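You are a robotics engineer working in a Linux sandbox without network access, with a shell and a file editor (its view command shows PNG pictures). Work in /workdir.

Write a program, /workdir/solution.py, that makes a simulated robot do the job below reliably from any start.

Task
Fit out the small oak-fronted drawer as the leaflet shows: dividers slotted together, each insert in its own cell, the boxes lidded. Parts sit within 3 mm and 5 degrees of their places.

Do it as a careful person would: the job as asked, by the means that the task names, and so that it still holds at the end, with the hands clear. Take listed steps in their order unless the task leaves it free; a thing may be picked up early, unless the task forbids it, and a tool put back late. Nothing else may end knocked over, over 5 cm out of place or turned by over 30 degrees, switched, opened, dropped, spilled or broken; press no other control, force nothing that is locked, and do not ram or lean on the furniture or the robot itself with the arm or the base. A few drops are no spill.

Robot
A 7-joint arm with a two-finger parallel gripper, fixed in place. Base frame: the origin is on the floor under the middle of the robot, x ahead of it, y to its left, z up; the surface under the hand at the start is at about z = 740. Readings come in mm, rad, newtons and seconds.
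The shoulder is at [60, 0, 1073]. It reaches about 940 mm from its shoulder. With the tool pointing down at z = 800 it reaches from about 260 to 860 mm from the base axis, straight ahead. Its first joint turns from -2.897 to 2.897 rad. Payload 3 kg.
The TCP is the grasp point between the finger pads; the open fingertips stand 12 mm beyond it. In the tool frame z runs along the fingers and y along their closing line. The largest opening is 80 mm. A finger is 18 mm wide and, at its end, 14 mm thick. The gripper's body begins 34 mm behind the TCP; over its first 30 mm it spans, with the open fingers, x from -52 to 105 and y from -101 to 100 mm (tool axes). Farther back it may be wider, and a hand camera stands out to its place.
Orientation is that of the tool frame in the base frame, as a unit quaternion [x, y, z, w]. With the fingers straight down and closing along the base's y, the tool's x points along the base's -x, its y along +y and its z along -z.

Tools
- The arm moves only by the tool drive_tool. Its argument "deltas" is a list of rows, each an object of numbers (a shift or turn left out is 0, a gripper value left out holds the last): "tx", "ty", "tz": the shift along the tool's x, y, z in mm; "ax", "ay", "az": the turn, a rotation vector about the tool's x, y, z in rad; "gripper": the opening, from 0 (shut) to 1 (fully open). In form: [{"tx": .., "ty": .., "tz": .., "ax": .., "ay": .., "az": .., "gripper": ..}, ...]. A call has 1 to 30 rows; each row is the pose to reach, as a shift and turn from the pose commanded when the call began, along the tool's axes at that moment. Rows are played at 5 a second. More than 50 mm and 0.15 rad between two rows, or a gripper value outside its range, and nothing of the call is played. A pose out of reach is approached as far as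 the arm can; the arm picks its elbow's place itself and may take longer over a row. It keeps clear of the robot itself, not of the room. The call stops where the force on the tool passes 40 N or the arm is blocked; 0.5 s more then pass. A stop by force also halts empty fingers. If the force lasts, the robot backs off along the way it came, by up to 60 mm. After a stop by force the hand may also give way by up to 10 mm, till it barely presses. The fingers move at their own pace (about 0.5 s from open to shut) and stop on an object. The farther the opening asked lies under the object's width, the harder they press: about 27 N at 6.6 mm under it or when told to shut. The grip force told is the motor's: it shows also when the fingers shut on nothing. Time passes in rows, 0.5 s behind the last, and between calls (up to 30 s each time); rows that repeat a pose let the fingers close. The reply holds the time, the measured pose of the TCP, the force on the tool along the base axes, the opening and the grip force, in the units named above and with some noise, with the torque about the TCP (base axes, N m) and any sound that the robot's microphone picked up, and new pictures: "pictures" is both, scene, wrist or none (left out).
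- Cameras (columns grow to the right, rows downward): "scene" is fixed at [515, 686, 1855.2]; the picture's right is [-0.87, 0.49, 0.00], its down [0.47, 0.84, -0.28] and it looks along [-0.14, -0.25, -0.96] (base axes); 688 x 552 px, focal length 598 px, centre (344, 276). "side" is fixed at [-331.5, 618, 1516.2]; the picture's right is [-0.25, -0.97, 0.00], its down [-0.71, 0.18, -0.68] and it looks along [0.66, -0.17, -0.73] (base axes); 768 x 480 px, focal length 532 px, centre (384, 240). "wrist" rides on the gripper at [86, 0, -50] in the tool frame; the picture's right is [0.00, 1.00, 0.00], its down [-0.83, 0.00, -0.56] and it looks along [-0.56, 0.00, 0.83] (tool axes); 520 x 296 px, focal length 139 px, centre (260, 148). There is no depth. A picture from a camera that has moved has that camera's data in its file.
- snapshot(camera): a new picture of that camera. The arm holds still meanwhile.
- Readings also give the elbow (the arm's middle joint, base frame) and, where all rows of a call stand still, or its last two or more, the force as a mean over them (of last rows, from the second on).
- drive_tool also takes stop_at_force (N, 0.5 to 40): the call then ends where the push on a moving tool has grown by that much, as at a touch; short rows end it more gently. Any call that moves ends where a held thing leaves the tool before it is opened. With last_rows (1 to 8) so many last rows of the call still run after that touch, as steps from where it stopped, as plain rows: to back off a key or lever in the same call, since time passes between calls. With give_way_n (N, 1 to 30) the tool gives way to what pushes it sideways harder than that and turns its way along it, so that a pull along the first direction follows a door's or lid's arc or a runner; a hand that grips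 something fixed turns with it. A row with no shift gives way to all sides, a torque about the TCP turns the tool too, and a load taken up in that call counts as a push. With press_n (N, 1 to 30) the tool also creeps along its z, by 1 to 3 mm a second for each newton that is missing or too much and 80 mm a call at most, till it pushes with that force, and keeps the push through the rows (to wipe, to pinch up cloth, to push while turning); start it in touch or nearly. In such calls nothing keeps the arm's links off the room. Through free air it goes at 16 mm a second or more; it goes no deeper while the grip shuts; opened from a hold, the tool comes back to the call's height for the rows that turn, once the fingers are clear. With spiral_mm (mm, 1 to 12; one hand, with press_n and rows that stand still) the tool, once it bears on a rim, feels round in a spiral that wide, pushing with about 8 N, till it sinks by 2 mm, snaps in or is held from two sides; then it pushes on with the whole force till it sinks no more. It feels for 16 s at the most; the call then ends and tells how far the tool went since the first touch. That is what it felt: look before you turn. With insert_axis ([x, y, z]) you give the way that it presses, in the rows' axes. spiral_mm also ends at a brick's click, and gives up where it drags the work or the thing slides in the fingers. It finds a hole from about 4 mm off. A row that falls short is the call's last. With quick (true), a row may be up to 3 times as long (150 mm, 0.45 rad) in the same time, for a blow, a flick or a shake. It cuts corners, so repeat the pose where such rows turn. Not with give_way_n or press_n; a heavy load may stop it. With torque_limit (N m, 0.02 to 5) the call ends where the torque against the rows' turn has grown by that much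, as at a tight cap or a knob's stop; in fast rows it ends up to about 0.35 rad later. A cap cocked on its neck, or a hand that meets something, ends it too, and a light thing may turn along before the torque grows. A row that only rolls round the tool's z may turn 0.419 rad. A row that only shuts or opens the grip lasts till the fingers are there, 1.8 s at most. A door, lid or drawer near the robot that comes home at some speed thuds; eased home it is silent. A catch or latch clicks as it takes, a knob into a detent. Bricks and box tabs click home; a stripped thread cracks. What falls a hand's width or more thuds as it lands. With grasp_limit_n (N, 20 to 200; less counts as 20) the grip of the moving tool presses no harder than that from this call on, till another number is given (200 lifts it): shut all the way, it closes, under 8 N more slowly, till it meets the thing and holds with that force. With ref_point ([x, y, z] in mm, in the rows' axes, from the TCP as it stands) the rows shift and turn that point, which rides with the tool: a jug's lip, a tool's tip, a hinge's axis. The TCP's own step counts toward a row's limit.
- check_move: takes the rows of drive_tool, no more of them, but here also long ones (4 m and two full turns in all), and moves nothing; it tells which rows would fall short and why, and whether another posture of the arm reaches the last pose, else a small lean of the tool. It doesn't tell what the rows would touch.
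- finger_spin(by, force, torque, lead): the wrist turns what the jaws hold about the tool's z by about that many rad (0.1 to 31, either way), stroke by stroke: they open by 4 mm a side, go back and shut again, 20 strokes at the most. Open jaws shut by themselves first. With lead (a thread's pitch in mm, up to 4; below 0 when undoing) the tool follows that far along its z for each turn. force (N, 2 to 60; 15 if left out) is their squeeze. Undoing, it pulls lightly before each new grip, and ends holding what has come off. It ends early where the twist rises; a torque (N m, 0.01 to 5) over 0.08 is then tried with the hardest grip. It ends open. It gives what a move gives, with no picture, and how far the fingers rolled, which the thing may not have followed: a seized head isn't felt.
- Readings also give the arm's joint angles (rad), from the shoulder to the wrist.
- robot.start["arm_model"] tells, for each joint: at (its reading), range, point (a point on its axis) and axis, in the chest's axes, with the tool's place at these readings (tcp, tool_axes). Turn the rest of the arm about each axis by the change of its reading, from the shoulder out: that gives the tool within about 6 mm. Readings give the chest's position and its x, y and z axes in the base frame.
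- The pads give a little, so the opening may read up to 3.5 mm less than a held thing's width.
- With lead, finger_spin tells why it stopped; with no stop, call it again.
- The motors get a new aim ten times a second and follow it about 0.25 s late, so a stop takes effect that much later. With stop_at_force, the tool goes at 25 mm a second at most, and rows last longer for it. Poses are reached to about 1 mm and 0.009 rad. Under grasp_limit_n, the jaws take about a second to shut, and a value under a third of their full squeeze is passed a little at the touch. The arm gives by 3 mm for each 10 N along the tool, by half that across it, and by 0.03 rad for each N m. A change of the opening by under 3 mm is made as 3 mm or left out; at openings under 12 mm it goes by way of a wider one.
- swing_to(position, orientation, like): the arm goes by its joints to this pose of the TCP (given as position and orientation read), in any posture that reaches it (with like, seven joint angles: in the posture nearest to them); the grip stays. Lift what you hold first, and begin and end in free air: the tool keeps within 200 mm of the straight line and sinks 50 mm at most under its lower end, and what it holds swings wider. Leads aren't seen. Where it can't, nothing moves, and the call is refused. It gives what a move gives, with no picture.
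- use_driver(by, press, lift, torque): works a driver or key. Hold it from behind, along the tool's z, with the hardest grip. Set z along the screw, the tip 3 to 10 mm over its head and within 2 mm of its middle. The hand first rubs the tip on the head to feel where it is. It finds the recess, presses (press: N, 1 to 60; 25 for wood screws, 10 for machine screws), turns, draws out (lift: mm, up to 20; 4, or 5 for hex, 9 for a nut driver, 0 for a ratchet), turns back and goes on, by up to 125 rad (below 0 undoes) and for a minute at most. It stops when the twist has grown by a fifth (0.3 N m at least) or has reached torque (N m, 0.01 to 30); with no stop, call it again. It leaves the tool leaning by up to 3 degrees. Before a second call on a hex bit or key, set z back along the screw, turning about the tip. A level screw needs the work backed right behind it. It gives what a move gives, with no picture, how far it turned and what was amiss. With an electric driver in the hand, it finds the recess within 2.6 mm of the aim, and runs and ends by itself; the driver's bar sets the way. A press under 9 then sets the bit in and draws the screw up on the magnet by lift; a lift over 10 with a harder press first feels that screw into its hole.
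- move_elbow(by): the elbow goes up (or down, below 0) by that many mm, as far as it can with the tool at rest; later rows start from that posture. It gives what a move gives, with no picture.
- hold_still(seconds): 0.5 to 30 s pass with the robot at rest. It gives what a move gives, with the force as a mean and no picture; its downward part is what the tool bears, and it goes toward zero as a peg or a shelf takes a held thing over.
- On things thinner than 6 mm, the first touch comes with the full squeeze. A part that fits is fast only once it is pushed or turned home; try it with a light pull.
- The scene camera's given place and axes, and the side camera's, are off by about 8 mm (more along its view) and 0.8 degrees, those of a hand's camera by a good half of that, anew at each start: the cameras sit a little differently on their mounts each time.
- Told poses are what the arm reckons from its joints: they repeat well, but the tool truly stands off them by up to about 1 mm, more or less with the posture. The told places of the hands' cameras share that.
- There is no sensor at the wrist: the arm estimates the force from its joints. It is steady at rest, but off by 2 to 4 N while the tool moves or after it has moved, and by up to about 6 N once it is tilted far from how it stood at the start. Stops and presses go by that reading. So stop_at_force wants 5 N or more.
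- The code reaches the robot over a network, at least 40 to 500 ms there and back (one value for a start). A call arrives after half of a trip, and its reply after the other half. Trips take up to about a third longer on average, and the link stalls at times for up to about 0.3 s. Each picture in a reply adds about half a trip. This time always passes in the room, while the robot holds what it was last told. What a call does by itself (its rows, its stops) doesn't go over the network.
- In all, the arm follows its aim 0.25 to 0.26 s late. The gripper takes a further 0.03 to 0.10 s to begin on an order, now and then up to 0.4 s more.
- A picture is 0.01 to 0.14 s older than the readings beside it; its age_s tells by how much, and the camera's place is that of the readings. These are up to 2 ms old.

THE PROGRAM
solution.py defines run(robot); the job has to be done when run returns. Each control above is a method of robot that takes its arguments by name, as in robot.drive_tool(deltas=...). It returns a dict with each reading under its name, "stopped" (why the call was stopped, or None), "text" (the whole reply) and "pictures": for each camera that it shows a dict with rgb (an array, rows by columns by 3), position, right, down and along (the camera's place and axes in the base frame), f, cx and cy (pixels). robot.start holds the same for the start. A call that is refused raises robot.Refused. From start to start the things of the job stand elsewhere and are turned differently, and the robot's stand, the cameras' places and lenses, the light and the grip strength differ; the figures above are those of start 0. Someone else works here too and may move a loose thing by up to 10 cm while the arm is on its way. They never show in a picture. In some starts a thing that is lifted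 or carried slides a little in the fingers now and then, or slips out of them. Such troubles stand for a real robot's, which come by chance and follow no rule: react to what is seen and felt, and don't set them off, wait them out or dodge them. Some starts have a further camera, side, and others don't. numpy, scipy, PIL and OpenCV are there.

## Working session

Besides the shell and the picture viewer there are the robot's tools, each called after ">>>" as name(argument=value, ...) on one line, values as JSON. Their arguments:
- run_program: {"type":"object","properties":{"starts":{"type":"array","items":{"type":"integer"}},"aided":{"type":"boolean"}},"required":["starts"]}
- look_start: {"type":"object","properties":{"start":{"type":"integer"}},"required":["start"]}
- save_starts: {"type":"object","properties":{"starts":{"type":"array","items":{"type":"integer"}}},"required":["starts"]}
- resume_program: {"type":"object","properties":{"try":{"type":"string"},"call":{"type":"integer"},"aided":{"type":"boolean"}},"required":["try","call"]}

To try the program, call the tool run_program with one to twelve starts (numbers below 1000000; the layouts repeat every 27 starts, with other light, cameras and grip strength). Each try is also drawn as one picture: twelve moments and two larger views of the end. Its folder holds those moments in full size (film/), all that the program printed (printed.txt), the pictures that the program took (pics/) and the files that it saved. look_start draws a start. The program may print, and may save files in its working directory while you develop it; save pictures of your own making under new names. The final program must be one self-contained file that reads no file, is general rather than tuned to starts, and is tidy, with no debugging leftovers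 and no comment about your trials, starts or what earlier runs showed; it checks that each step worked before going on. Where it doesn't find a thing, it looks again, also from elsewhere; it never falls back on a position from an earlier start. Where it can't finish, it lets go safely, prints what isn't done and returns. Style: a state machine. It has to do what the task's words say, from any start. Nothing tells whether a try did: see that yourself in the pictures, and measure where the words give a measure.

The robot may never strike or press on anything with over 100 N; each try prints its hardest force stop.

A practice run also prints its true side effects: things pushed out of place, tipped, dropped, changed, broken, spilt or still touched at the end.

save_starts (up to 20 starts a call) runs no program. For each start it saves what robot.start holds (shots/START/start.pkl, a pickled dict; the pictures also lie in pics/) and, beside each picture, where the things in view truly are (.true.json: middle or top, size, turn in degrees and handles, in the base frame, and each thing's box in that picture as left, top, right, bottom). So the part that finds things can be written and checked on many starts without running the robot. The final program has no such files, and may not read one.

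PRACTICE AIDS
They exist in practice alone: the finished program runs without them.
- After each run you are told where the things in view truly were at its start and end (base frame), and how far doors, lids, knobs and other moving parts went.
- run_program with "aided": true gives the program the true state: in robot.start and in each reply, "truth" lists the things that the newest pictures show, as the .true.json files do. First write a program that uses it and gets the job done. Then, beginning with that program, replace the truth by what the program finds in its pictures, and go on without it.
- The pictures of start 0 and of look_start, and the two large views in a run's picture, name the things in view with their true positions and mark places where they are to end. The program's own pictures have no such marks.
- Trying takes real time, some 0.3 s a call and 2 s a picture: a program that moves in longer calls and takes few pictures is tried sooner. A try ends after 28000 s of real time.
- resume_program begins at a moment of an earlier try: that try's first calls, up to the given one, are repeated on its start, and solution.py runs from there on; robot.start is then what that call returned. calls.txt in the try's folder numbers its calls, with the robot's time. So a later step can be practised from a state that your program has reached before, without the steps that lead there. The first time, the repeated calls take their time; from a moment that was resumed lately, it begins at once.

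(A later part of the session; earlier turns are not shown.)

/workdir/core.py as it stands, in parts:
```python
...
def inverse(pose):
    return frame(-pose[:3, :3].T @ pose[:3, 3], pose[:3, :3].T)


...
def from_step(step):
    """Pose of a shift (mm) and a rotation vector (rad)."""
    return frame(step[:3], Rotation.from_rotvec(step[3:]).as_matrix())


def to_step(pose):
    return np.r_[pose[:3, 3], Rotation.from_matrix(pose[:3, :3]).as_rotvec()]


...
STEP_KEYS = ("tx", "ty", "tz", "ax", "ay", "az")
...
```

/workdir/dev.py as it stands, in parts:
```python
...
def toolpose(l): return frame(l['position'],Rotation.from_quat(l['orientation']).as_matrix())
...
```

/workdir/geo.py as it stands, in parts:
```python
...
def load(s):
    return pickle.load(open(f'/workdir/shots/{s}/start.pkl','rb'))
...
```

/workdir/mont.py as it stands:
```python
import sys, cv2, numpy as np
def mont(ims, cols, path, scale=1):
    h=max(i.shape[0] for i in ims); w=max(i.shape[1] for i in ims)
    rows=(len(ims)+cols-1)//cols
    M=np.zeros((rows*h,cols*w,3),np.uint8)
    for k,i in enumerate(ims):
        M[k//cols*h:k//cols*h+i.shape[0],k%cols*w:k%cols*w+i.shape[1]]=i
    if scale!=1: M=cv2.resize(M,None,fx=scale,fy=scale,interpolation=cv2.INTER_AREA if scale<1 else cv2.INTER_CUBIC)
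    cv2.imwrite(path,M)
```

>>> run_program(starts=[2,4,5,6,7,9,11,12,14,17])

```text
start 2: the program ran to its end; ended at 155 s after 78 calls; force stops 0; side effects: dr long1 is still touched; picture: runs/015_start2/film.png
truly, at the start (base frame, mm): long divider middle [108.0, 599.0, 766.0], turned 45.0 degrees; long divider middle [197.0, 510.0, 766.0], turned 45.0 degrees; short divider middle [79.0, 629.0, 766.0], turned 45.0 degrees; short divider middle [138.0, 569.0, 766.0], turned 45.0 degrees; short divider middle [168.0, 539.0, 766.0], turned 45.0 degrees; walnut box middle [525.0, 222.0, 768.0], turned -47.0 degrees; walnut lid middle [423.0, 90.0, 754.0], turned -108.0 degrees; walnut box middle [631.0, 128.0, 768.0], turned -9.0 degrees; walnut lid middle [535.0, -53.0, 754.0], turned -151.0 degrees; walnut box middle [753.0, 316.0, 768.0], turned -165.0 degrees; walnut lid middle [686.0, -6.0, 754.0], turned 97.0 degrees; steel brush cup middle [625.0, 304.0, 783.0], turned -63.0 degrees; cherry lipstick block middle [501.0, 133.0, 774.0], turned -40.0 degrees; steel brush cup middle [824.0, 61.0, 783.0], turned 25.0 degrees; cherry lipstick block middle [481.0, 15.0, 774.0], turned -56.0 degrees; black ring stand middle [560.0, 78.0, 776.0], turned -44.0 degrees
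truly, at the end (base frame, mm): long divider middle [108.0, 599.0, 766.0], turned 45.0 degrees; long divider middle [335.0, 339.0, 797.0], turned 135.0 degrees; short divider middle [79.0, 629.0, 766.0], turned 45.0 degrees; short divider middle [138.0, 569.0, 766.0], turned 45.0 degrees; short divider middle [168.0, 539.0, 766.0], turned 45.0 degrees; walnut box middle [525.0, 222.0, 768.0], turned -47.0 degrees; walnut lid middle [423.0, 90.0, 754.0], turned -108.0 degrees; walnut box middle [631.0, 128.0, 768.0], turned -9.0 degrees; walnut lid middle [535.0, -53.0, 754.0], turned -151.0 degrees; walnut box middle [753.0, 316.0, 768.0], turned -165.0 degrees; walnut lid middle [686.0, -6.0, 754.0], turned 97.0 degrees; steel brush cup middle [625.0, 304.0, 783.0], turned -63.0 degrees; cherry lipstick block middle [501.0, 133.0, 774.0], turned -40.0 degrees; steel brush cup middle [824.0, 61.0, 783.0], turned 25.0 degrees; cherry lipstick block middle [481.0, 15.0, 774.0], turned -56.0 degrees; black ring stand middle [560.0, 78.0, 776.0], turned -44.0 degrees
in run
    state = state()
  File "/workdir/core.py", line 1146, in align
    if not self.holding() or not self.look_in_hand():
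                                 ~~~~~~~~~~~~~~~~~^^
  File "/workdir/core.py", line 925, in look_in_hand
    dbg("in hand", best[0], to_step(inverse(pivot) @ inverse(self.held) @ best[1] @ pivot) * MRAD,  #DEV
                            ~~~~~~~^^^^^^^^^^^^^^^^^^^^^^^^^^^^^^^^^^^^^^^^^^^^^^^^^^^^^^^
  File "/workdir/core.py", line 48, in to_step
    return np.r_[pose[:3, 3], Rotation.from_matrix(pose[:3, :3]).as_rotvec()]
                              ~~~~~~~~~~~~~~~~~~~~^^^^^^^^^^^^^^
  File "scipy/spatial/transform/_rotation.pyx", line 1143, in scipy.spatial.transform._rotation.Rotation.from_matrix
ValueError: Non-positive determinant (left-handed or null coordinate frame) in rotation matrix 0: [[ 0.56  0.03 -0.24]
 [ 0.03  0.   -0.01]
 [-0.24 -0.01  0.1 ]].

cpu 26 calls 79

start 4: the program ran to its end; ended at 399 s after 173 calls; force stops 0; side effects: dr short1 is still touched; picture: runs/015_start4/film.png
truly, at the start (base frame, mm): long divider middle [108.0, 670.0, 766.0], turned 45.0 degrees; long divider middle [197.0, 580.0, 766.0], turned 45.0 degrees; short divider middle [79.0, 699.0, 766.0], turned 45.0 degrees; short divider middle [138.0, 640.0, 766.0], turned 45.0 degrees; short divider middle [168.0, 610.0, 766.0], turned 45.0 degrees; walnut box middle [605.0, 419.0, 768.0], turned 77.0 degrees; walnut lid middle [689.0, 194.0, 754.0], turned 41.0 degrees; walnut box middle [632.0, 281.0, 768.0], turned -79.0 degrees; walnut lid middle [451.0, 98.0, 754.0], turned -99.0 degrees; walnut box middle [774.0, 123.0, 768.0], turned -40.0 degrees; walnut lid middle [558.0, 8.0, 754.0], turned 94.0 degrees; steel brush cup middle [731.0, 460.0, 783.0], turned 161.0 degrees; cherry lipstick block middle [337.0, 208.0, 774.0],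 turned 47.0 degrees; steel brush cup middle [715.0, 322.0, 783.0], turned 49.0 degrees; cherry lipstick block middle [611.0, 96.0, 774.0], turned -42.0 degrees; black ring stand middle [495.0, 186.0, 776.0], turned 31.0 degrees
truly, at the end (base frame, mm): long divider middle [384.0, 455.0, 768.0], turned 135.0 degrees; long divider middle [337.0, 408.0, 768.0], turned 135.0 degrees; short divider middle [407.0, 384.0, 768.0], turned -135.0 degrees; short divider middle [315.0, 481.0, 950.0], turned -135.0 degrees; short divider middle [361.0, 432.0, 768.0], turned -135.0 degrees; walnut box middle [605.0, 419.0, 768.0], turned 77.0 degrees; walnut lid middle [689.0, 194.0, 754.0], turned 41.0 degrees; walnut box middle [632.0, 281.0, 768.0], turned -79.0 degrees; walnut lid middle [451.0, 98.0, 754.0], turned -99.0 degrees; walnut box middle [774.0, 123.0, 768.0], turned -40.0 degrees; walnut lid middle [558.0, 8.0, 754.0], turned 94.0 degrees; steel brush cup middle [731.0, 460.0, 783.0], turned 161.0 degrees; cherry lipstick block middle [337.0, 208.0, 774.0], turned 47.0 degrees; steel brush cup middle [715.0, 322.0, 783.0], turned 49.0 degrees; cherry lipstick block middle [611.0, 96.0, 774.0], turned -42.0 degrees; black ring stand middle [495.0, 186.0, 776.0], turned 31.0 degrees
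Cannot go on: the short divider at (-66, 0) catches on its way in
Not done: short divider at (-66, 0); box at (33, -66); box at (99, 0); box at (-33, 0); li
cpu 43 calls 174

start 5: the program ran to its end; ended at 332 s after 174 calls; force stops 0; side effects: none; picture: runs/015_start5/film.png
truly, at the start (base frame, mm): long divider middle [38.0, 740.0, 766.0], turned 45.0 degrees; long divider middle [127.0, 651.0, 766.0], turned 45.0 degrees; short divider middle [8.0, 770.0, 766.0], turned 45.0 degrees; short divider middle [67.0, 711.0, 766.0], turned 45.0 degrees; short divider middle [97.0, 681.0, 766.0], turned 45.0 degrees; walnut box middle [428.0, 609.0, 768.0], turned 105.0 degrees; walnut lid middle [154.0, 383.0, 754.0], turned 40.0 degrees; walnut box middle [513.0, 224.0, 768.0], turned -71.0 degrees; walnut lid middle [268.0, 270.0, 754.0], turned -138.0 degrees; walnut box middle [713.0, 454.0, 768.0], turned -14.0 degrees; walnut lid middle [552.0, 110.0, 754.0], turned -66.0 degrees; steel brush cup middle [522.0, 371.0, 783.0], turned -29.0 degrees; cherry lipstick block middle [564.0, 491.0, 774.0], turned -21.0 degrees; steel brush cup middle [698.0, 177.0, 783.0], turned 1.0 degrees; cherry lipstick block middle [447.0, 319.0, 774.0], turned 111.0 degrees; black ring stand middle [353.0, 229.0, 776.0], turned 95.0 degrees
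truly, at the end (base frame, mm): long divider middle [314.0, 525.0, 768.0], turned 135.0 degrees; long divider middle [267.0, 479.0, 768.0], turned 135.0 degrees; short divider middle [337.0, 455.0, 768.0], turned -135.0 degrees; short divider middle [244.0, 549.0, 768.0], turned -135.0 degrees; short divider middle [290.0, 502.0, 768.0], turned -135.0 degrees; walnut box middle [361.0, 432.0, 776.0], turned -135.0 degrees; walnut lid middle [154.0, 383.0, 754.0], turned 40.0 degrees; walnut box middle [266.0, 432.0, 776.0], turned -135.0 degrees; walnut lid middle [268.0, 270.0, 754.0], turned -138.0 degrees; walnut box middle [268.0, 526.0, 776.0], turned 45.0 degrees; walnut lid middle [552.0, 110.0, 754.0], turned -66.0 degrees; steel brush cup middle [522.0, 371.0, 783.0], turned -29.0 degrees; cherry lipstick block middle [564.0, 491.0, 774.0], turned -21.0 degrees; steel brush cup middle [698.0, 177.0, 783.0], turned 1.0 degrees; cherry lipstick block middle [447.0, 319.0, 774.0], turned 111.0 degrees; black ring stand middle [353.0, 229.0, 776.0], turned 95.0 degrees
Cannot go on: the box at (-33, 0) is not seated
Not done: box at (-33, 0); lid at (33, -66); lid at (99, 0); lid at (-33, 0); stand at (-9
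cpu 31 calls 175

start 6: the program ran to its end; ended at 276 s after 116 calls; force stops 0; side effects: dr short1 is still touched; picture: runs/015_start6/film.png
truly, at the start (base frame, mm): long divider middle [38.0, 740.0, 766.0], turned 45.0 degrees; long divider middle [127.0, 651.0, 766.0], turned 45.0 degrees; short divider middle [8.0, 770.0, 766.0], turned 45.0 degrees; short divider middle [67.0, 711.0, 766.0], turned 45.0 degrees; short divider middle [97.0, 681.0, 766.0], turned 45.0 degrees; walnut box middle [710.0, 477.0, 768.0], turned 161.0 degrees; walnut lid middle [378.0, 257.0, 754.0], turned -66.0 degrees; walnut box middle [552.0, 429.0, 768.0], turned -41.0 degrees; walnut lid middle [559.0, 69.0, 754.0], turned 115.0 degrees; walnut box middle [667.0, 189.0, 768.0], turned -26.0 degrees; walnut lid middle [424.0, 151.0, 754.0], turned -146.0 degrees; steel brush cup middle [731.0, 322.0, 783.0], turned 145.0 degrees; cherry lipstick block middle [156.0, 381.0, 774.0], turned 24.0 degrees; steel brush cup middle [620.0, 360.0, 783.0], turned -51.0 degrees; cherry lipstick block middle [519.0, 172.0, 774.0], turned -138.0 degrees; black ring stand middle [525.0, 299.0, 776.0], turned -86.0 degrees
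truly, at the end (base frame, mm): long divider middle [313.0, 525.0, 768.0], turned 135.0 degrees; long divider middle [267.0, 478.0, 768.0], turned 135.0 degrees; short divider middle [337.0, 455.0, 768.0], turned -135.0 degrees; short divider middle [246.0, 551.0, 952.0], turned -135.0 degrees; short divider middle [290.0, 501.0, 768.0], turned -135.0 degrees; walnut box middle [710.0, 477.0, 768.0], turned 161.0 degrees; walnut lid middle [378.0, 257.0, 754.0], turned -66.0 degrees; walnut box middle [552.0, 429.0, 768.0], turned -41.0 degrees; walnut lid middle [559.0, 69.0, 754.0], turned 115.0 degrees; walnut box middle [667.0, 189.0, 768.0], turned -26.0 degrees; walnut lid middle [424.0, 151.0, 754.0], turned -146.0 degrees; steel brush cup middle [731.0, 322.0, 783.0], turned 145.0 degrees; cherry lipstick block middle [156.0, 381.0, 774.0], turned 24.0 degrees; steel brush cup middle [620.0, 360.0, 783.0], turned -51.0 degrees; cherry lipstick block middle [519.0, 172.0, 774.0], turned -138.0 degrees; black ring stand middle [525.0, 299.0, 776.0], turned -86.0 degrees
Cannot go on: row 1 steps farther than a row can; nothing moved
Not done: short divider at (-66, 0); box at (33, -66); box at (99, 0); box at (-33, 0); li
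cpu 38 calls 116

start 7: the program ran to its end; ended at 191 s after 82 calls; force stops 0; side effects: dr short2 is still touched; picture: runs/015_start7/film.png
truly, at the start (base frame, mm): long divider middle [179.0, 740.0, 766.0], turned 45.0 degrees; long divider middle [268.0, 651.0, 766.0], turned 45.0 degrees; short divider middle [149.0, 770.0, 766.0], turned 45.0 degrees; short divider middle [209.0, 711.0, 766.0], turned 45.0 degrees; short divider middle [238.0, 681.0, 766.0], turned 45.0 degrees; walnut box middle [492.0, 245.0, 768.0], turned -72.0 degrees; walnut lid middle [397.0, 282.0, 754.0], turned 63.0 degrees; walnut box middle [714.0, 436.0, 768.0], turned -47.0 degrees; walnut lid middle [561.0, 170.0, 754.0], turned -75.0 degrees; walnut box middle [772.0, 230.0, 768.0], turned 10.0 degrees; walnut lid middle [643.0, 51.0, 754.0], turned -80.0 degrees; steel brush cup middle [723.0, 105.0, 783.0], turned 122.0 degrees; cherry lipstick block middle [584.0, 338.0, 774.0], turned 106.0 degrees; steel brush cup middle [834.0, 401.0, 783.0], turned 169.0 degrees; cherry lipstick block middle [870.0, 176.0, 774.0], turned -133.0 degrees; black ring stand middle [625.0, 248.0, 776.0], turned -59.0 degrees
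truly, at the end (base frame, mm): long divider middle [455.0, 526.0, 768.0], turned 135.0 degrees; long divider middle [409.0, 479.0, 768.0], turned 135.0 degrees; short divider middle [149.0, 770.0, 766.0], turned 45.0 degrees; short divider middle [209.0, 711.0, 766.0], turned 45.0 degrees; short divider middle [481.0, 459.0, 948.0], turned -135.0 degrees; walnut box middle [492.0, 245.0, 768.0], turned -72.0 degrees; walnut lid middle [397.0, 282.0, 754.0], turned 63.0 degrees; walnut box middle [714.0, 436.0, 768.0], turned -47.0 degrees; walnut lid middle [561.0, 170.0, 754.0], turned -75.0 degrees; walnut box middle [772.0, 230.0, 768.0], turned 10.0 degrees; walnut lid middle [643.0, 51.0, 754.0], turned -80.0 degrees; steel brush cup middle [723.0, 105.0, 783.0], turned 122.0 degrees; cherry lipstick block middle [584.0, 338.0, 774.0], turned 106.0 degrees; steel brush cup middle [834.0, 401.0, 783.0], turned 169.0 degrees; cherry lipstick block middle [870.0, 176.0, 774.0], turned -133.0 degrees; black ring stand middle [625.0, 248.0, 776.0], turned -59.0 degrees
Cannot go on: row 1 steps farther than a row can; nothing moved
Not done: short divider at (66, 0); short divider at (0, 0); short divider at (-66, 0); bo
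cpu 35 calls 82

start 9: the program ran to its end; ended at 197 s after 72 calls; force stops 0; side effects: dr short2 is still touched; picture: runs/015_start9/film.png
truly, at the start (base frame, mm): long divider middle [38.0, 740.0, 766.0], turned 45.0 degrees; long divider middle [127.0, 651.0, 766.0], turned 45.0 degrees; short divider middle [8.0, 770.0, 766.0], turned 45.0 degrees; short divider middle [67.0, 711.0, 766.0], turned 45.0 degrees; short divider middle [97.0, 681.0, 766.0], turned 45.0 degrees; walnut box middle [587.0, 85.0, 768.0], turned -70.0 degrees; walnut lid middle [132.0, 404.0, 754.0], turned 50.0 degrees; walnut box middle [501.0, 279.0, 768.0], turned 103.0 degrees; walnut lid middle [375.0, 266.0, 754.0], turned -38.0 degrees; walnut box middle [546.0, 182.0, 768.0], turned -51.0 degrees; walnut lid middle [697.0, 187.0, 754.0], turned 126.0 degrees; steel brush cup middle [514.0, 521.0, 783.0], turned -89.0 degrees; cherry lipstick block middle [743.0, 499.0, 774.0], turned -98.0 degrees; steel brush cup middle [414.0, 153.0, 783.0], turned 108.0 degrees; cherry lipstick block middle [717.0, 344.0, 774.0], turned -74.0 degrees; black ring stand middle [485.0, 391.0, 776.0], turned 138.0 degrees
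truly, at the end (base frame, mm): long divider middle [313.0, 526.0, 768.0], turned 135.0 degrees; long divider middle [267.0, 478.0, 768.0], turned 135.0 degrees; short divider middle [8.0, 770.0, 766.0], turned 45.0 degrees; short divider middle [67.0, 711.0, 766.0], turned 45.0 degrees; short divider middle [334.0, 451.0, 959.0], turned -135.0 degrees; walnut box middle [587.0, 85.0, 768.0], turned -70.0 degrees; walnut lid middle [132.0, 404.0, 754.0], turned 50.0 degrees; walnut box middle [501.0, 279.0, 768.0], turned 103.0 degrees; walnut lid middle [375.0, 266.0, 754.0], turned -38.0 degrees; walnut box middle [546.0, 182.0, 768.0], turned -51.0 degrees; walnut lid middle [697.0, 187.0, 754.0], turned 126.0 degrees; steel brush cup middle [514.0, 521.0, 783.0], turned -89.0 degrees; cherry lipstick block middle [743.0, 499.0, 774.0], turned -98.0 degrees; steel brush cup middle [414.0, 153.0, 783.0], turned 108.0 degrees; cherry lipstick block middle [717.0, 344.0, 774.0], turned -74.0 degrees; black ring stand middle [485.0, 391.0, 776.0], turned 138.0 degrees
Cannot go on: row 1 steps farther than a row can; nothing moved
Not done: short divider at (66, 0); short divider at (0, 0); short divider at (-66, 0); bo
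cpu 35 calls 72

start 11: the program ran to its end; ended at 220 s after 86 calls; force stops 0; side effects: dr short0 is still touched; picture: runs/015_start11/film.png
truly, at the start (base frame, mm): long divider middle [108.0, 599.0, 766.0], turned 45.0 degrees; long divider middle [197.0, 510.0, 766.0], turned 45.0 degrees; short divider middle [79.0, 629.0, 766.0], turned 45.0 degrees; short divider middle [138.0, 569.0, 766.0], turned 45.0 degrees; short divider middle [168.0, 539.0, 766.0], turned 45.0 degrees; walnut box middle [530.0, 192.0, 768.0], turned 139.0 degrees; walnut lid middle [440.0, 67.0, 754.0], turned -22.0 degrees; walnut box middle [721.0, 328.0, 768.0], turned 71.0 degrees; walnut lid middle [651.0, 134.0, 754.0], turned -84.0 degrees; walnut box middle [654.0, -83.0, 768.0], turned 95.0 degrees; walnut lid middle [515.0, -3.0, 754.0], turned -56.0 degrees; steel brush cup middle [439.0, 523.0, 783.0], turned -152.0 degrees; cherry lipstick block middle [781.0, 204.0, 774.0], turned 48.0 degrees; steel brush cup middle [785.0, 80.0, 783.0], turned -145.0 degrees; cherry lipstick block middle [593.0, 41.0, 774.0], turned -42.0 degrees; black ring stand middle [589.0, 278.0, 776.0], turned -52.0 degrees
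truly, at the end (base frame, mm): long divider middle [384.0, 384.0, 768.0], turned 135.0 degrees; long divider middle [338.0, 337.0, 768.0], turned 135.0 degrees; short divider middle [405.0, 311.0, 951.0], turned 45.0 degrees; short divider middle [138.0, 569.0, 766.0], turned 45.0 degrees; short divider middle [168.0, 539.0, 766.0], turned 45.0 degrees; walnut box middle [530.0, 192.0, 768.0], turned 139.0 degrees; walnut lid middle [440.0, 67.0, 754.0], turned -22.0 degrees; walnut box middle [721.0, 328.0, 768.0], turned 71.0 degrees; walnut lid middle [651.0, 134.0, 754.0], turned -84.0 degrees; walnut box middle [654.0, -83.0, 768.0], turned 95.0 degrees; walnut lid middle [515.0, -3.0, 754.0], turned -56.0 degrees; steel brush cup middle [439.0, 523.0, 783.0], turned -152.0 degrees; cherry lipstick block middle [781.0, 204.0, 774.0], turned 48.0 degrees; steel brush cup middle [785.0, 80.0, 783.0], turned -145.0 degrees; cherry lipstick block middle [593.0, 41.0, 774.0], turned -42.0 degrees; black ring stand middle [589.0, 278.0, 776.0], turned -52.0 degrees
Cannot go on: row 1 steps farther than a row can; nothing moved
Not done: short divider at (66, 0); short divider at (0, 0); short divider at (-66, 0); bo
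cpu 43 calls 86

start 12: the program ran to its end; ended at 650 s after 198 calls; force stops 0; side effects: dr short0 is still touched; picture: runs/015_start12/film.png
truly, at the start (base frame, mm): long divider middle [108.0, 740.0, 766.0], turned 45.0 degrees; long divider middle [197.0, 651.0, 766.0], turned 45.0 degrees; short divider middle [78.0, 770.0, 766.0], turned 45.0 degrees; short divider middle [138.0, 711.0, 766.0], turned 45.0 degrees; short divider middle [168.0, 681.0, 766.0], turned 45.0 degrees; walnut box middle [570.0, 241.0, 768.0], turned 53.0 degrees; walnut lid middle [417.0, 265.0, 754.0], turned -40.0 degrees; walnut box middle [626.0, 37.0, 768.0], turned 154.0 degrees; walnut lid middle [484.0, 191.0, 754.0], turned -123.0 degrees; walnut box middle [753.0, 186.0, 768.0], turned 4.0 degrees; walnut lid middle [509.0, 93.0, 754.0], turned 62.0 degrees; steel brush cup middle [709.0, 470.0, 783.0], turned 141.0 degrees; cherry lipstick block middle [540.0, 375.0, 774.0], turned -61.0 degrees; steel brush cup middle [603.0, 488.0, 783.0], turned 50.0 degrees; cherry lipstick block middle [682.0, 287.0, 774.0], turned 155.0 degrees; black ring stand middle [815.0, 338.0, 776.0], turned 122.0 degrees
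truly, at the end (base frame, mm): long divider middle [383.0, 524.0, 768.0], turned 135.0 degrees; long divider middle [336.0, 478.0, 768.0], turned 135.0 degrees; short divider middle [309.0, 544.0, 951.0], turned -135.0 degrees; short divider middle [360.0, 501.0, 768.0], turned -135.0 degrees; short divider middle [406.0, 454.0, 768.0], turned -135.0 degrees; walnut box middle [570.0, 241.0, 768.0], turned 53.0 degrees; walnut lid middle [417.0, 265.0, 754.0], turned -40.0 degrees; walnut box middle [626.0, 37.0, 768.0], turned 154.0 degrees; walnut lid middle [484.0, 191.0, 754.0], turned -123.0 degrees; walnut box middle [753.0, 186.0, 768.0], turned 4.0 degrees; walnut lid middle [509.0, 93.0, 754.0], turned 62.0 degrees; steel brush cup middle [709.0, 470.0, 783.0], turned 141.0 degrees; cherry lipstick block middle [540.0, 375.0, 774.0], turned -61.0 degrees; steel brush cup middle [603.0, 488.0, 783.0], turned 50.0 degrees; cherry lipstick block middle [682.0, 287.0, 774.0], turned 155.0 degrees; black ring stand middle [815.0, 338.0, 776.0], turned 122.0 degrees
Cannot go on: the short divider at (-66, 0) catches on its way in
Not done: short divider at (-66, 0); box at (33, -66); box at (99, 0); box at (-33, 0); li
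cpu 151 calls 199

start 14: the program ran to its end; ended at 671 s after 238 calls; force stops 7, the hardest at 58 N; side effects: none; picture: runs/015_start14/film.png
truly, at the start (base frame, mm): long divider middle [38.0, 740.0, 766.0], turned 45.0 degrees; long divider middle [127.0, 651.0, 766.0], turned 45.0 degrees; short divider middle [8.0, 770.0, 766.0], turned 45.0 degrees; short divider middle [67.0, 711.0, 766.0], turned 45.0 degrees; short divider middle [97.0, 681.0, 766.0], turned 45.0 degrees; walnut box middle [671.0, 538.0, 768.0], turned 136.0 degrees; walnut lid middle [345.0, 211.0, 754.0], turned -66.0 degrees; walnut box middle [498.0, 287.0, 768.0], turned 145.0 degrees; walnut lid middle [476.0, 198.0, 754.0], turned -45.0 degrees; walnut box middle [752.0, 365.0, 768.0], turned -36.0 degrees; walnut lid middle [505.0, 80.0, 754.0], turned 94.0 degrees; steel brush cup middle [562.0, 371.0, 783.0], turned -51.0 degrees; cherry lipstick block middle [649.0, 145.0, 774.0], turned 10.0 degrees; steel brush cup middle [538.0, 551.0, 783.0], turned -29.0 degrees; cherry lipstick block middle [588.0, 221.0, 774.0], turned 87.0 degrees; black ring stand middle [386.0, 289.0, 776.0], turned 131.0 degrees
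truly, at the end (base frame, mm): long divider middle [313.0, 525.0, 768.0], turned 135.0 degrees; long divider middle [267.0, 479.0, 768.0], turned 135.0 degrees; short divider middle [243.0, 549.0, 768.0], turned -135.0 degrees; short divider middle [290.0, 502.0, 768.0], turned -135.0 degrees; short divider middle [337.0, 455.0, 768.0], turned -135.0 degrees; walnut box middle [267.0, 525.0, 776.0], turned -135.0 degrees; walnut lid middle [267.0, 435.0, 811.0], turned -45.0 degrees; walnut box middle [267.0, 434.0, 776.0], turned 135.0 degrees; walnut lid middle [265.0, 433.0, 839.0], turned -45.0 degrees; walnut box middle [361.0, 432.0, 776.0], turned 45.0 degrees; walnut lid middle [268.0, 501.0, 820.0], turned 74.0 degrees; steel brush cup middle [562.0, 371.0, 783.0], turned -51.0 degrees; cherry lipstick block middle [649.0, 145.0, 774.0], turned 10.0 degrees; steel brush cup middle [538.0, 551.0, 783.0], turned -29.0 degrees; cherry lipstick block middle [588.0, 221.0, 774.0], turned 87.0 degrees; black ring stand middle [386.0, 289.0, 776.0], turned 131.0 degrees
Cannot go on: no clear way to the lid at (33, -66)
Not done: lid at (33, -66); lid at (99, 0); lid at (-33, 0); stand at (-99, -66); block at
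cpu 125 calls 239

start 17: the program ran to its end; ended at 698 s after 164 calls; force stops 0; side effects: none; picture: runs/015_start17/film.png
truly, at the start (base frame, mm): long divider middle [37.0, 740.0, 766.0], turned 45.0 degrees; long divider middle [127.0, 651.0, 766.0], turned 45.0 degrees; short divider middle [8.0, 770.0, 766.0], turned 45.0 degrees; short divider middle [67.0, 711.0, 766.0], turned 45.0 degrees; short divider middle [97.0, 681.0, 766.0], turned 45.0 degrees; walnut box middle [530.0, 430.0, 768.0], turned 79.0 degrees; walnut lid middle [131.0, 408.0, 754.0], turned -42.0 degrees; walnut box middle [352.0, 245.0, 768.0], turned 120.0 degrees; walnut lid middle [591.0, 338.0, 754.0], turned 142.0 degrees; walnut box middle [658.0, 279.0, 768.0], turned 156.0 degrees; walnut lid middle [508.0, 223.0, 754.0], turned -176.0 degrees; steel brush cup middle [653.0, 459.0, 783.0], turned -4.0 degrees; cherry lipstick block middle [721.0, 201.0, 774.0], turned 179.0 degrees; steel brush cup middle [721.0, 387.0, 783.0], turned -132.0 degrees; cherry lipstick block middle [640.0, 90.0, 774.0], turned -149.0 degrees; black ring stand middle [438.0, 289.0, 776.0], turned -40.0 degrees
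truly, at the end (base frame, mm): long divider middle [313.0, 526.0, 768.0], turned 135.0 degrees; long divider middle [267.0, 479.0, 768.0], turned 135.0 degrees; short divider middle [8.0, 770.0, 766.0], turned 45.0 degrees; short divider middle [290.0, 502.0, 768.0], turned -135.0 degrees; short divider middle [337.0, 456.0, 768.0], turned -135.0 degrees; walnut box middle [530.0, 430.0, 768.0], turned 79.0 degrees; walnut lid middle [131.0, 408.0, 754.0], turned -42.0 degrees; walnut box middle [352.0, 245.0, 768.0], turned 120.0 degrees; walnut lid middle [591.0, 338.0, 754.0], turned 142.0 degrees; walnut box middle [658.0, 279.0, 768.0], turned 156.0 degrees; walnut lid middle [508.0, 223.0, 754.0], turned -176.0 degrees; steel brush cup middle [653.0, 459.0, 783.0], turned -4.0 degrees; cherry lipstick block middle [721.0, 201.0, 774.0], turned 179.0 degrees; steel brush cup middle [721.0, 387.0, 783.0], turned -132.0 degrees; cherry lipstick block middle [640.0, 90.0, 774.0], turned -149.0 degrees; black ring stand middle [438.0, 289.0, 776.0], turned -40.0 degrees
Cannot go on: the short divider at (-66, 0) would not go in
Not done: short divider at (-66, 0); box at (33, -66); box at (99, 0); box at (-33, 0); li
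cpu 199 calls 165
```

```bash
cd /workdir; stat -c '%y' runs/015_*/log.pkl | sort | sed -n '1p;$p'; for s in 2 7 9; do echo "=== $s"; grep -v "pic \|^route\|^approach\|^STATE\|^sight" runs/015_start$s/dbg.txt | cut -c1-150 | tail -32; done
```

```text
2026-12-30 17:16:59.540953182 +0000
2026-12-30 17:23:57.612970816 +0000
=== 2
align [  6.34  -0.14  -0.09   1.24 162.77   3.74]
in hand 0.74 [ 0.39 -0.1   0.71  0.8  -0.38  2.04] 0.77 [ -0.34  -0.23   1.54   0.39 -12.93   3.18]
align [-0.3   0.45  0.05 -2.19 -4.89 -4.21]
settle 11 0.64
lower 39.0 [ 1.3 -0.3  0.1] stopped in row 4: the force on the tool changed by as much a
lower 12.9 [ 1.7 -1.2 -0.7] stopped in row 7: the force on the tool changed by as much a
lower 12.8 [ 0.9  0.  -1. ] stopped in row 2: the force on the tool changed by as much a
insert 12.8 [ 0.9  0.  -1. ] 5.4
in hand 0.52 [-0.02  0.34  0.07  0.87  0.11 -3.87] 0.76 [ 13.42   0.56  -5.63  -0.02 210.2   -4.88]
align [ -14.85   -0.84    2.69    0.79 -205.84    5.27]
in hand 0.49 [-0.1  -0.1  -0.48  1.3  -0.49 -1.43] 0.69 [-1.88  0.04  0.46  1.84 84.   -2.81]
align [ -7.94  -0.24   0.18  -5.95 -78.47   5.95]
in hand 0.62 [ 0.43 -0.23  0.14 -0.62  0.13  1.65] 0.75 [ 1.83 -0.24  1.46 -0.17 39.82  2.65]
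align [ -4.27  -0.6   -1.62  -1.77 -46.14  -1.68]
in hand 0.72 [-0.52 -0.05 -0.5   0.47  3.59  1.44] 0.81 [-0.33 -0.11  0.88  0.48 28.19  2.79]
align [  7.17   0.44  -2.1    2.35 -26.41  -4.59]
settle 6 0.31
lower 32.0 [ 1.6  0.9 -1.5] stopped in row 5: the force on the tool changed by as much a
lower 27.8 [ 1.7  0.8 -1.6] stopped in row 3: the force on the tool changed by as much a
lower 22.0 [ 2.5  0.6 -1. ] stopped in row 3: the force on the tool changed by as much a
lower 15.4 [1.6 0.7 1.5] stopped in row 4: the force on the tool changed by as much a
insert 15.4 [1.6 0.7 1.5] 5.8
in hand 0.34 [ 0.06  0.35  0.02 -0.06 -0.05  2.42] 0.42 [ 3.15  0.36  0.96 -0.06 33.51  2.92]
align [ -0.66  -1.65  -2.04   4.87 -30.08  -0.15]
settle 11 1.39
lower 15.6 [ 1.4  0.3 -0.6] stopped in row 9: the force on the tool changed by as much a
lower 14.9 [0.2 0.1 1.4] stopped in row 3: the force on the tool changed by as much a
insert 14.9 [0.2 0.1 1.4] 5.8
in hand 0.54 [ 0.12 -0.5   0.28  0.45  0.02 -4.42] 0.57 [ 0.5  -0.53  0.03  0.35 14.55 -5.18]
align [-2.38  1.71  7.38  4.83 17.32  2.33]
in hand 0.35 [ 2.11 -0.33  4.99 -0.12  0.   -0.66] 0.39 [ 1.56 -0.46  4.51 -0.11 60.   -1.96]
align [15.96  2.   25.7   7.49  3.46 -4.91]
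=== 7
PRINT Placed the long divider at (0, -33).
!! call 37 None ['out of reach, approached as far as the arm can: row 1'] [418.1, 469.9, 878.5] 79.5
elbow -93.12 -38.55 [0.59, 0.415, 0.335, 2.072, -0.208, 0.679, -1.3]
plan long divider at (0, 33) [177.19 739.91 746.  ] (18, 180, 0.0, 3.1960088552327997) tilt 0.0
grasp 0.63 [-1.23 -0.31  1.39  1.93 -0.69  1.14]
gap 5.4 [ 0.7 -0.9  2.3] 21.0
in hand 0.69 [ -0.1   -0.48   0.66   0.05   1.82 -14.44] 0.7 [ -0.41  -0.44   1.07  -0.03   2.24 -14.77]
align [ 0.72 -0.33 27.79 -2.12 -4.74  9.52]
in hand 0.74 [-0.11  0.04  0.17  0.05  0.26 -1.04] 0.76 [-0.2   0.07  1.11  0.06 15.81 -1.41]
align [-0.57 -0.23  0.14  4.84 -0.6   5.  ]
settle 7 0.44
lower 2.4 [ 0.2 -1.5  3. ] stopped in row 15: the force on the tool changed by as much 
insert 0.4 [ 0.2 -1.5  3. ] 5.4
release 0.66 [ 0.98 -0.04 -0.49 -0.79 -2.38 -0.23]
PRINT Placed the long divider at (0, 33).
plan short divider at (66, 0) [238.87 681.73 746.  ] (18, 180, 0.0, 4.085438897517578) tilt 0.0
grasp 0.56 [ 0.17  0.02  1.28  4.58 -3.73  7.14]
gap 5.4 [ 0.3 -0.3  0.8] 20.8
in hand 0.57 [ -0.22  -0.66   0.16  -0.01  -0.51 -11.63] 0.55 [ -0.11  -0.73  -0.25  -0.09 -40.48  -8.91]
align [-1.13  0.28 26.95  6.44 -2.35 13.38]
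in hand 0.57 [ 0.    0.05  0.25 -0.01 -0.36 -1.36] 0.61 [ 0.27  0.2   1.95  0.03 14.28 -3.  ]
align [ 0.2  -0.33 -0.81  2.93  5.09  6.5 ]
settle 8 0.3
lower 55.7 [ 0.1 -1.9 -0.2] stopped in row 4: the force on the tool changed by as much a
lower 48.3 [-0.8 -1.8  0.8] stopped in row 4: the force on the tool changed by as much a
lower 37.4 [-1.2 -1.2  3. ] stopped in row 4: the force on the tool changed by as much a
lower 37.3 [-0.7 -1.2  0.9] stopped in row 2: the force on the tool changed by as much a
insert 35.3 [-0.7 -1.2  0.9] 5.4
in hand 0.13 [-0.   -0.14 -0.01  0.    0.08 -5.55] 0.49 [  1.08   0.16   0.05   0.05 267.88  -0.93]
align [  -0.92   -0.85   -1.09   -5.06 -267.54   -0.72]
PRINT Cannot go on: row 1 steps farther than a row can; nothing moved
PRINT Not done: short divider at (66, 0); short divider at (0, 0); short divider at (-66, 0); box at (33, -66); box at (99, 0); box at (-33, 0); lid a
=== 9
settle 6 0.35
insert -0.4 [-0.7 -0.6 -0.1] 5.4
release 0.55 [ 0.34  0.01 -1.18  0.64 -1.02 -0.57]
PRINT Placed the long divider at (0, -33).
plan long divider at (0, 33) [ 38.43 740.26 746.  ] (18, 180, 0.0, 3.195981715892101) tilt 0.0
grasp 0.57 [-0.5   0.24  0.73  1.56 -1.05  5.51]
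gap 5.4 [-0.6  0.4  1.5] 26.7
in hand 0.76 [-0.15  0.06  0.12 -0.   -0.18 -3.08] 0.8 [ -0.62   0.08  -0.72  -0.02 -19.13  -3.55]
align [ 0.2  -0.73 27.91 -3.67 -0.86 -7.59]
in hand 0.77 [-0.17  0.   -0.01 -0.02 -0.05 -0.4 ] 0.76 [ -0.41   0.02  -0.93  -0.03 -20.14  -0.75]
align [-0.46  0.03 -0.44 -1.81 -1.79 10.09]
settle 4 0.17
insert -1.0 [-0.1 -0.5  2.9] 5.4
release 0.53 [ 0.6  -0.21 -0.74 -7.54 -0.65  0.08]
PRINT Placed the long divider at (0, 33).
plan short divider at (66, 0) [ 97.68 681.03 746.  ] (18, 180, 0.0, 4.0939548401854) tilt 0.0
grasp 0.77 [ 0.64 -0.64 -0.01  0.62  0.29 -1.56]
gap 5.4 [-0.9  0.9  1.2] 27.2
in hand 0.59 [-0.38  0.01  0.08 -0.   -0.15 -2.73] 0.63 [ -0.56  -0.04   0.86   0.02 -21.11  -3.56]
align [ 0.38  0.19 26.56 -1.45  2.33  8.72]
in hand 0.67 [-0.08  0.02  0.13  0.02 -0.44 -0.7 ] 0.69 [ -0.25  -0.01   0.54   0.01 -34.36  -1.68]
align [-0.38  0.54 -0.1   5.28 -3.78 -0.47]
settle 3 0.3
lower 53.2 [-1.2 -0.3 -0.4] stopped in row 5: the force on the tool changed by as much a
lower 44.0 [-0.5 -0.1 -1.9] stopped in row 4: the force on the tool changed by as much a
lower 39.8 [ 0.2 -1.5 -0.5] stopped in row 3: the force on the tool changed by as much a
lower 28.7 [-0.2  1.3  0.9] stopped in row 4: the force on the tool changed by as much a
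insert 26.7 [-0.2  1.3  0.9] 5.4
in hand 0.44 [-0.13 -0.13  0.04 -0.03 -0.29 -5.6 ] 0.6 [   1.16   -0.12    2.46    0.17 -234.35    0.49]
align [ -0.6    0.06  -2.64  -0.09 230.31  -3.  ]
PRINT Cannot go on: row 1 steps farther than a row can; nothing moved
PRINT Not done: short divider at (66, 0); short divider at (0, 0); short divider at (-66, 0); box at (33, -66); box at (99, 0); box at (-33, 0); lid a
```

```bash
cd /workdir && grep -H "!! \|elbow" runs/015_*/dbg.txt | cut -c10-200 | sed 's/; the commanded pose is now the measured one//; s/dbg.txt://' | head -70
```

```text
start11/!! call 38 stopped in row 4: the held thing left the tool [] [97.8, 588.7, 808.2] 0.0
start14/!! call 108 None ['out of reach, approached as far as the arm can: row 1'] [251.8, 557.6, 860.2] 80.2
start14/elbow -103.93 -50.46 [0.85, 0.466, 0.393, 2.063, -0.279, 0.67, -2.501]
start14/!! call 209 stopped in row 3: the force on the tool passed its limit at 49 N (the readings are from after the stop) [] [266.1, 432.
start14/!! call 211 stopped in row 3: the force on the tool passed its limit at 53 N (the readings are from after the stop) [] [265.9, 432.
start14/!! call 213 stopped in row 2: the force on the tool passed its limit at 58 N (the readings are from after the stop) [] [265.4, 433.
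start14/!! call 217 stopped in row 3: the force on the tool passed its limit at 48 N (the readings are from after the stop) [] [264.3, 433.
start14/!! call 219 stopped in row 3: the force on the tool passed its limit at 48 N (the readings are from after the stop) [] [265.6, 434.
start14/!! call 221 stopped in row 2: the force on the tool passed its limit at 47 N (the readings are from after the stop) [] [265.6, 434.
start14/!! call 224 stopped in row 3: the force on the tool passed its limit at 42 N (the readings are from after the stop) [] [265.2, 433.
start4/!! call 52 stopped in row 3: the held thing left the tool [] [70.0, 691.3, 885.1] 0.0
start7/!! call 37 None ['out of reach, approached as far as the arm can: row 1'] [418.1, 469.9, 878.5] 79.5
start7/elbow -93.12 -38.55 [0.59, 0.415, 0.335, 2.072, -0.208, 0.679, -1.3]
```

```bash
cd /workdir && cat > an5.py <<'E'
from dev import *
import sys
L=pickle.load(open(sys.argv[1]+'/log.pkl','rb')); a,b=int(sys.argv[2]),int(sys.argv[3])
cmd=toolpose(L[0][2]); prev=cmd
for i,(n,k,r) in enumerate(L):
    if n=='drive_tool':
        d=k['deltas'][-1]; st=np.array([d.get(x,0) for x in STEP_KEYS]); cmd=cmd@from_step(st)
    if n not in('drive_tool','move_elbow'): continue
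    m=toolpose(r)
    if r['stopped']: cmd=m
    if a<=i<=b:
        e=to_step(inverse(cmd)@m); 
        eul=lambda T:Rotation.from_matrix(T[:3,:3]).as_euler('xyz',degrees=True)
        print(i,len(k.get('deltas',[])),'S' if r['stopped'] else ' ','meas',m[:3,3],eul(m),'err',(e*MRAD).round(1),'asked',(st*MRAD).round(1),'did',(to_step(inverse(prev)@m)*MRAD).round(1))
    prev=m
E
python3 an5.py runs/015_start7 56 76 | sed 's/  */ /g'; python3 an5.py runs/014_start1 19 29| sed 's/  */ /g'
```

```text
56 4 meas [464.9 515.4 818.7] [-179.77 0.34 -45.03] err [ 0.2 -0.1 -0. -3.7 1.5 0. ] asked [ -0.2 -0.1 -30. 0. -0. 0. ] did [ 0.1 -0.1 -30. -0. -0. -1.8]
57 3 meas [464.6 515.7 864. ] [-179.77 0.34 -45.13] err [-0.3 -0.3 -0.3 -3.7 1.5 1.9] asked [ -0.3 -0.2 -45. -0. -0. -0. ] did [ -0.7 -0.2 -45.3 0. 0. 1.8]
58 16 meas [228.8 670.5 857.8] [-179.96 0.11 -134.1 ] err [ 0.3 -0.3 0.1 2.2 1.9 0.6] asked [-276.6 56.9 7.4 1.5 7.8 1553.9] did [-276. 57.9 7.6 3.5 7. 1552.7]
59 2 meas [228.7 671.9 822.8] [ 179.98 0.26 -134.2 ] err [ 0.1 -0.2 0.3 2. -2.6 4.3] asked [-0.6 1. 34.8 -0.8 1.8 -1.9] did [-0.9 1.1 35. -1.1 -2.6 1.8]
60 2 meas [228.5 671.7 808.1] [ 179.76 -0.27 -133.69] err [ 0.1 -0.1 0.2 -2.2 2.2 -0.8] asked [ 0.3 -0.1 14.8 0.3 4.5 -3.7] did [ 0.3 -0. 14.7 -3.9 9.2 -8.9]
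61 7 meas [228.4 671.7 782.9] [ 179.8 -0.17 -133.69] err [ 0.2 -0. 0.3 -1.4 0.3 -0.9] asked [-0.1 -0.1 25.1 0. 0. 0. ] did [-0.1 -0. 25.2 0.8 -1.8 -0. ]
63 3 meas [228.5 671.6 782.9] [ 179.76 -0.27 -133.84] err [ 0.2 -0.1 0.3 -2.2 2.2 1.8] asked [0. 0. 0. 0. 0. 0.] did [ 0. -0.1 -0. -0.8 1.8 2.6]
64 4 meas [228.5 671.8 807.1] [ 179.76 -0.27 -133.69] err [ 0. -0.1 0.1 -2.2 2.2 -0.8] asked [ 0.1 0.1 -24. 0. -0. -0. ] did [ -0. 0.2 -24.2 0. 0. -2.6]
65 30 meas [487.9 466.5 877.5] [179.97 -0.36 45.54] err [ 0.2 -0.1 -0.3 1.7 0.4 6.4] asked [ -30.7 -329.4 -70.7 13.3 6.6 -3135.4] did [ -30.4 -329.1 -71.9 17.3 7.3 -3128.2]
66 1 meas [488.1 466.5 876.2] [179.97 -0.36 46.05] err [ 0.1 -0.2 -0.2 1.2 3. 4.6] asked [ 0.2 0.3 1.2 0.5 -2.6 -7.2] did [ 0.1 0.1 1.3 0. 0. -8.9]
67 4 meas [487.7 465. 848.8] [-179.89 -0.04 45.54] err [-0.3 0.2 0.2 -2.9 -0.2 0.2] asked [-1.1 0.3 27. 6.4 -2.3 13.4] did [-1.5 0.7 27.4 2.3 -5.5 8.9]
68 2 meas [487.7 465.6 850. ] [-179.43 -0.11 45.03] err [-0. 0.1 -0.2 2.3 -4. 2.6] asked [ 0.2 -0.3 -0.8 2.9 5.1 6.5] did [ 0.4 -0.4 -1.2 8.1 1.3 8.9]
69 2 meas [487.9 465.3 849.6] [-179.92 -0.41 45.39] err [ 0.1 0.4 -0.1 -1.1 -2.8 -1.3] asked [-0.2 0.1 0.4 -5.2 3.8 -2.4] did [-0.1 0.4 0.4 -8.6 5.1 -6.3]
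70 2 meas [487.9 465.4 849.6] [-179.92 -0.41 45.39] err [ 0.4 0.6 -0.1 -4.5 -1.6 -5.2] asked [-0.2 -0.3 -0. 3.4 -1.2 3.9] did [ 0.1 -0.1 0. 0. 0. 0. ]
71 2 meas [486.9 465.2 849.4] [-179.92 -0.41 44.92] err [-0.3 0.2 0.1 -7.9 -0.3 -0.9] asked [-0.2 -0.2 -0. 3.4 -1.2 3.9] did [-0.8 -0.6 0.2 -0. 0. 8.2]
72 2 meas [488.2 465.2 849.3] [-179.21 -0.2 44.92] err [ 0. 0.7 0.4 1. -2.6 3.4] asked [ 0.6 0.4 -0.2 3.4 -1.2 -4.3] did [ 0.9 0.9 0.1 12.3 -3.6 0. ]
73 2 meas [487.2 465.7 849.8] [-179.92 -0.41 45.39] err [-0. 0.2 0.2 -2.4 -1.4 -0.5] asked [-0.3 -0.5 -0.3 -8.9 2.3 -4.3] did [ -0.4 -1.1 -0.5 -12.3 3.5 -8.2]
74 2 meas [487.1 465.7 849.7] [-179.92 -0.41 45.39] err [-0.1 -0.4 0.1 -5.8 -0.2 -4.4] asked [ 0. 0.5 0.2 3.4 -1.2 3.9] did [-0.1 -0.1 0.1 0. 0. 0. ]
75 2 meas [487.8 465.2 849. ] [-179.47 -0.22 45.03] err [-0.1 -0.1 0.7 -1.4 -2.2 -1.9] asked [ 0.1 0.6 0.1 3.4 -1.2 3.9] did [ 0.1 0.9 0.7 7.8 -3.2 6.3]
76 15 S meas [488. 465.2 839.7] [-179.37 -0.26 45.03] err [0. 0. 0. 0. 0. 0.] asked [-0.2 0.6 65. 0. 0. 0. ] did [ 0.1 0.2 9.3 1.8 0.8 -0. ]
19 4 meas [277.4 397.2 849.7] [179.68 -0.13 -44.77] err [-0.3 0.3 0.2 -1.2 0.4 -2.2] asked [ 0.2 -0.3 26.6 -6. -3.7 -3.8] did [ 0. -0.1 26.6 -7.5 -7.7 -8.9]
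20 2 meas [278.7 396.9 849.6] [179.75 -0.6 -45.28] err [ 0.5 -0.1 0.3 -2.3 2.6 2.3] asked [ 0.3 -0.3 0.1 2.3 5.9 4.4] did [ 1.1 -0.7 0.1 1.2 8.1 8.9]
21 2 meas [277.1 396.9 849.6] [-179.84 -0.68 -44.82] err [ 0.3 0.6 0.3 3.7 6.3 -1.3] asked [-0.8 0.4 -0.1 1.1 -2.2 -4.6] did [-1.1 1.1 -0. 7.1 1.4 -8.1]
22 2 meas [278. 397.9 850.5] [179.68 -0.13 -44.77] err [-0.1 0. -0.5 1.4 0.3 -5.6] asked [ 0.3 -0.7 -0. -6. -3.6 3.6] did [-0.1 -1.3 -0.9 -8.3 -9.6 -0.8]
23 2 meas [278.1 396.8 849.2] [179.8 -0.71 -45.28] err [ 0.4 0.1 -0.1 1.1 4.4 -1. ] asked [0.4 0.6 0.9 2.3 5.9 4.4] did [ 0.8 0.7 1.3 1.9 10. 8.9]
24 2 meas [277.7 397.2 849.4] [179.79 -0.09 -45.28] err [ 0.3 0.2 0.2 0.6 -2.4 3.5] asked [-0.5 -0.1 -0.4 0.3 -4.1 -4.6] did [ -0.6 0. -0.2 -0.2 -10.8 -0. ]
25 2 meas [277.6 397.3 849.2] [179.69 -0.75 -44.81] err [ 0.1 0.3 0.6 -1.5 2.5 -0.1] asked [ 0.1 -0.1 -0.2 0.5 6.7 -4.5] did [-0.1 -0. 0.2 -1.7 11.6 -8.1]
26 2 meas [277.5 397.4 850.4] [179.75 -0.6 -44.82] err [-0.2 0.4 -0.2 -2.6 4.7 -3.7] asked [ 0.2 -0.1 -0.4 2.2 -4.8 3.6] did [-0.1 0. -1.2 1.1 -2.6 0. ]
27 2 meas [278.5 396.9 848.9] [-179.66 -0.23 -45.28] err [0.5 0.1 0.6 6.6 0.5 0.9] asked [ 0.3 -0.1 0.8 1.1 -2.2 3.6] did [ 1. -0.4 1.5 10.3 -6.4 8.2]
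28 2 meas [277.8 397.6 850. ] [179.45 -0.47 -44.92] err [ 0.2 -0.1 0.2 0.3 0.5 -0.8] asked [-0.7 0.3 -0.7 -9.2 4.2 -4.6] did [ -1. -0. -1.1 -15.5 4.3 -6.4]
29 11 meas [277.5 397.5 803.4] [179.45 -0.47 -44.92] err [ 0.1 0.2 0.3 0.3 0.5 -0.8] asked [-0.4 -0.4 46.5 0. 0. 0. ] did [-0.5 -0.2 46.6 0. 0. 0. ]
```

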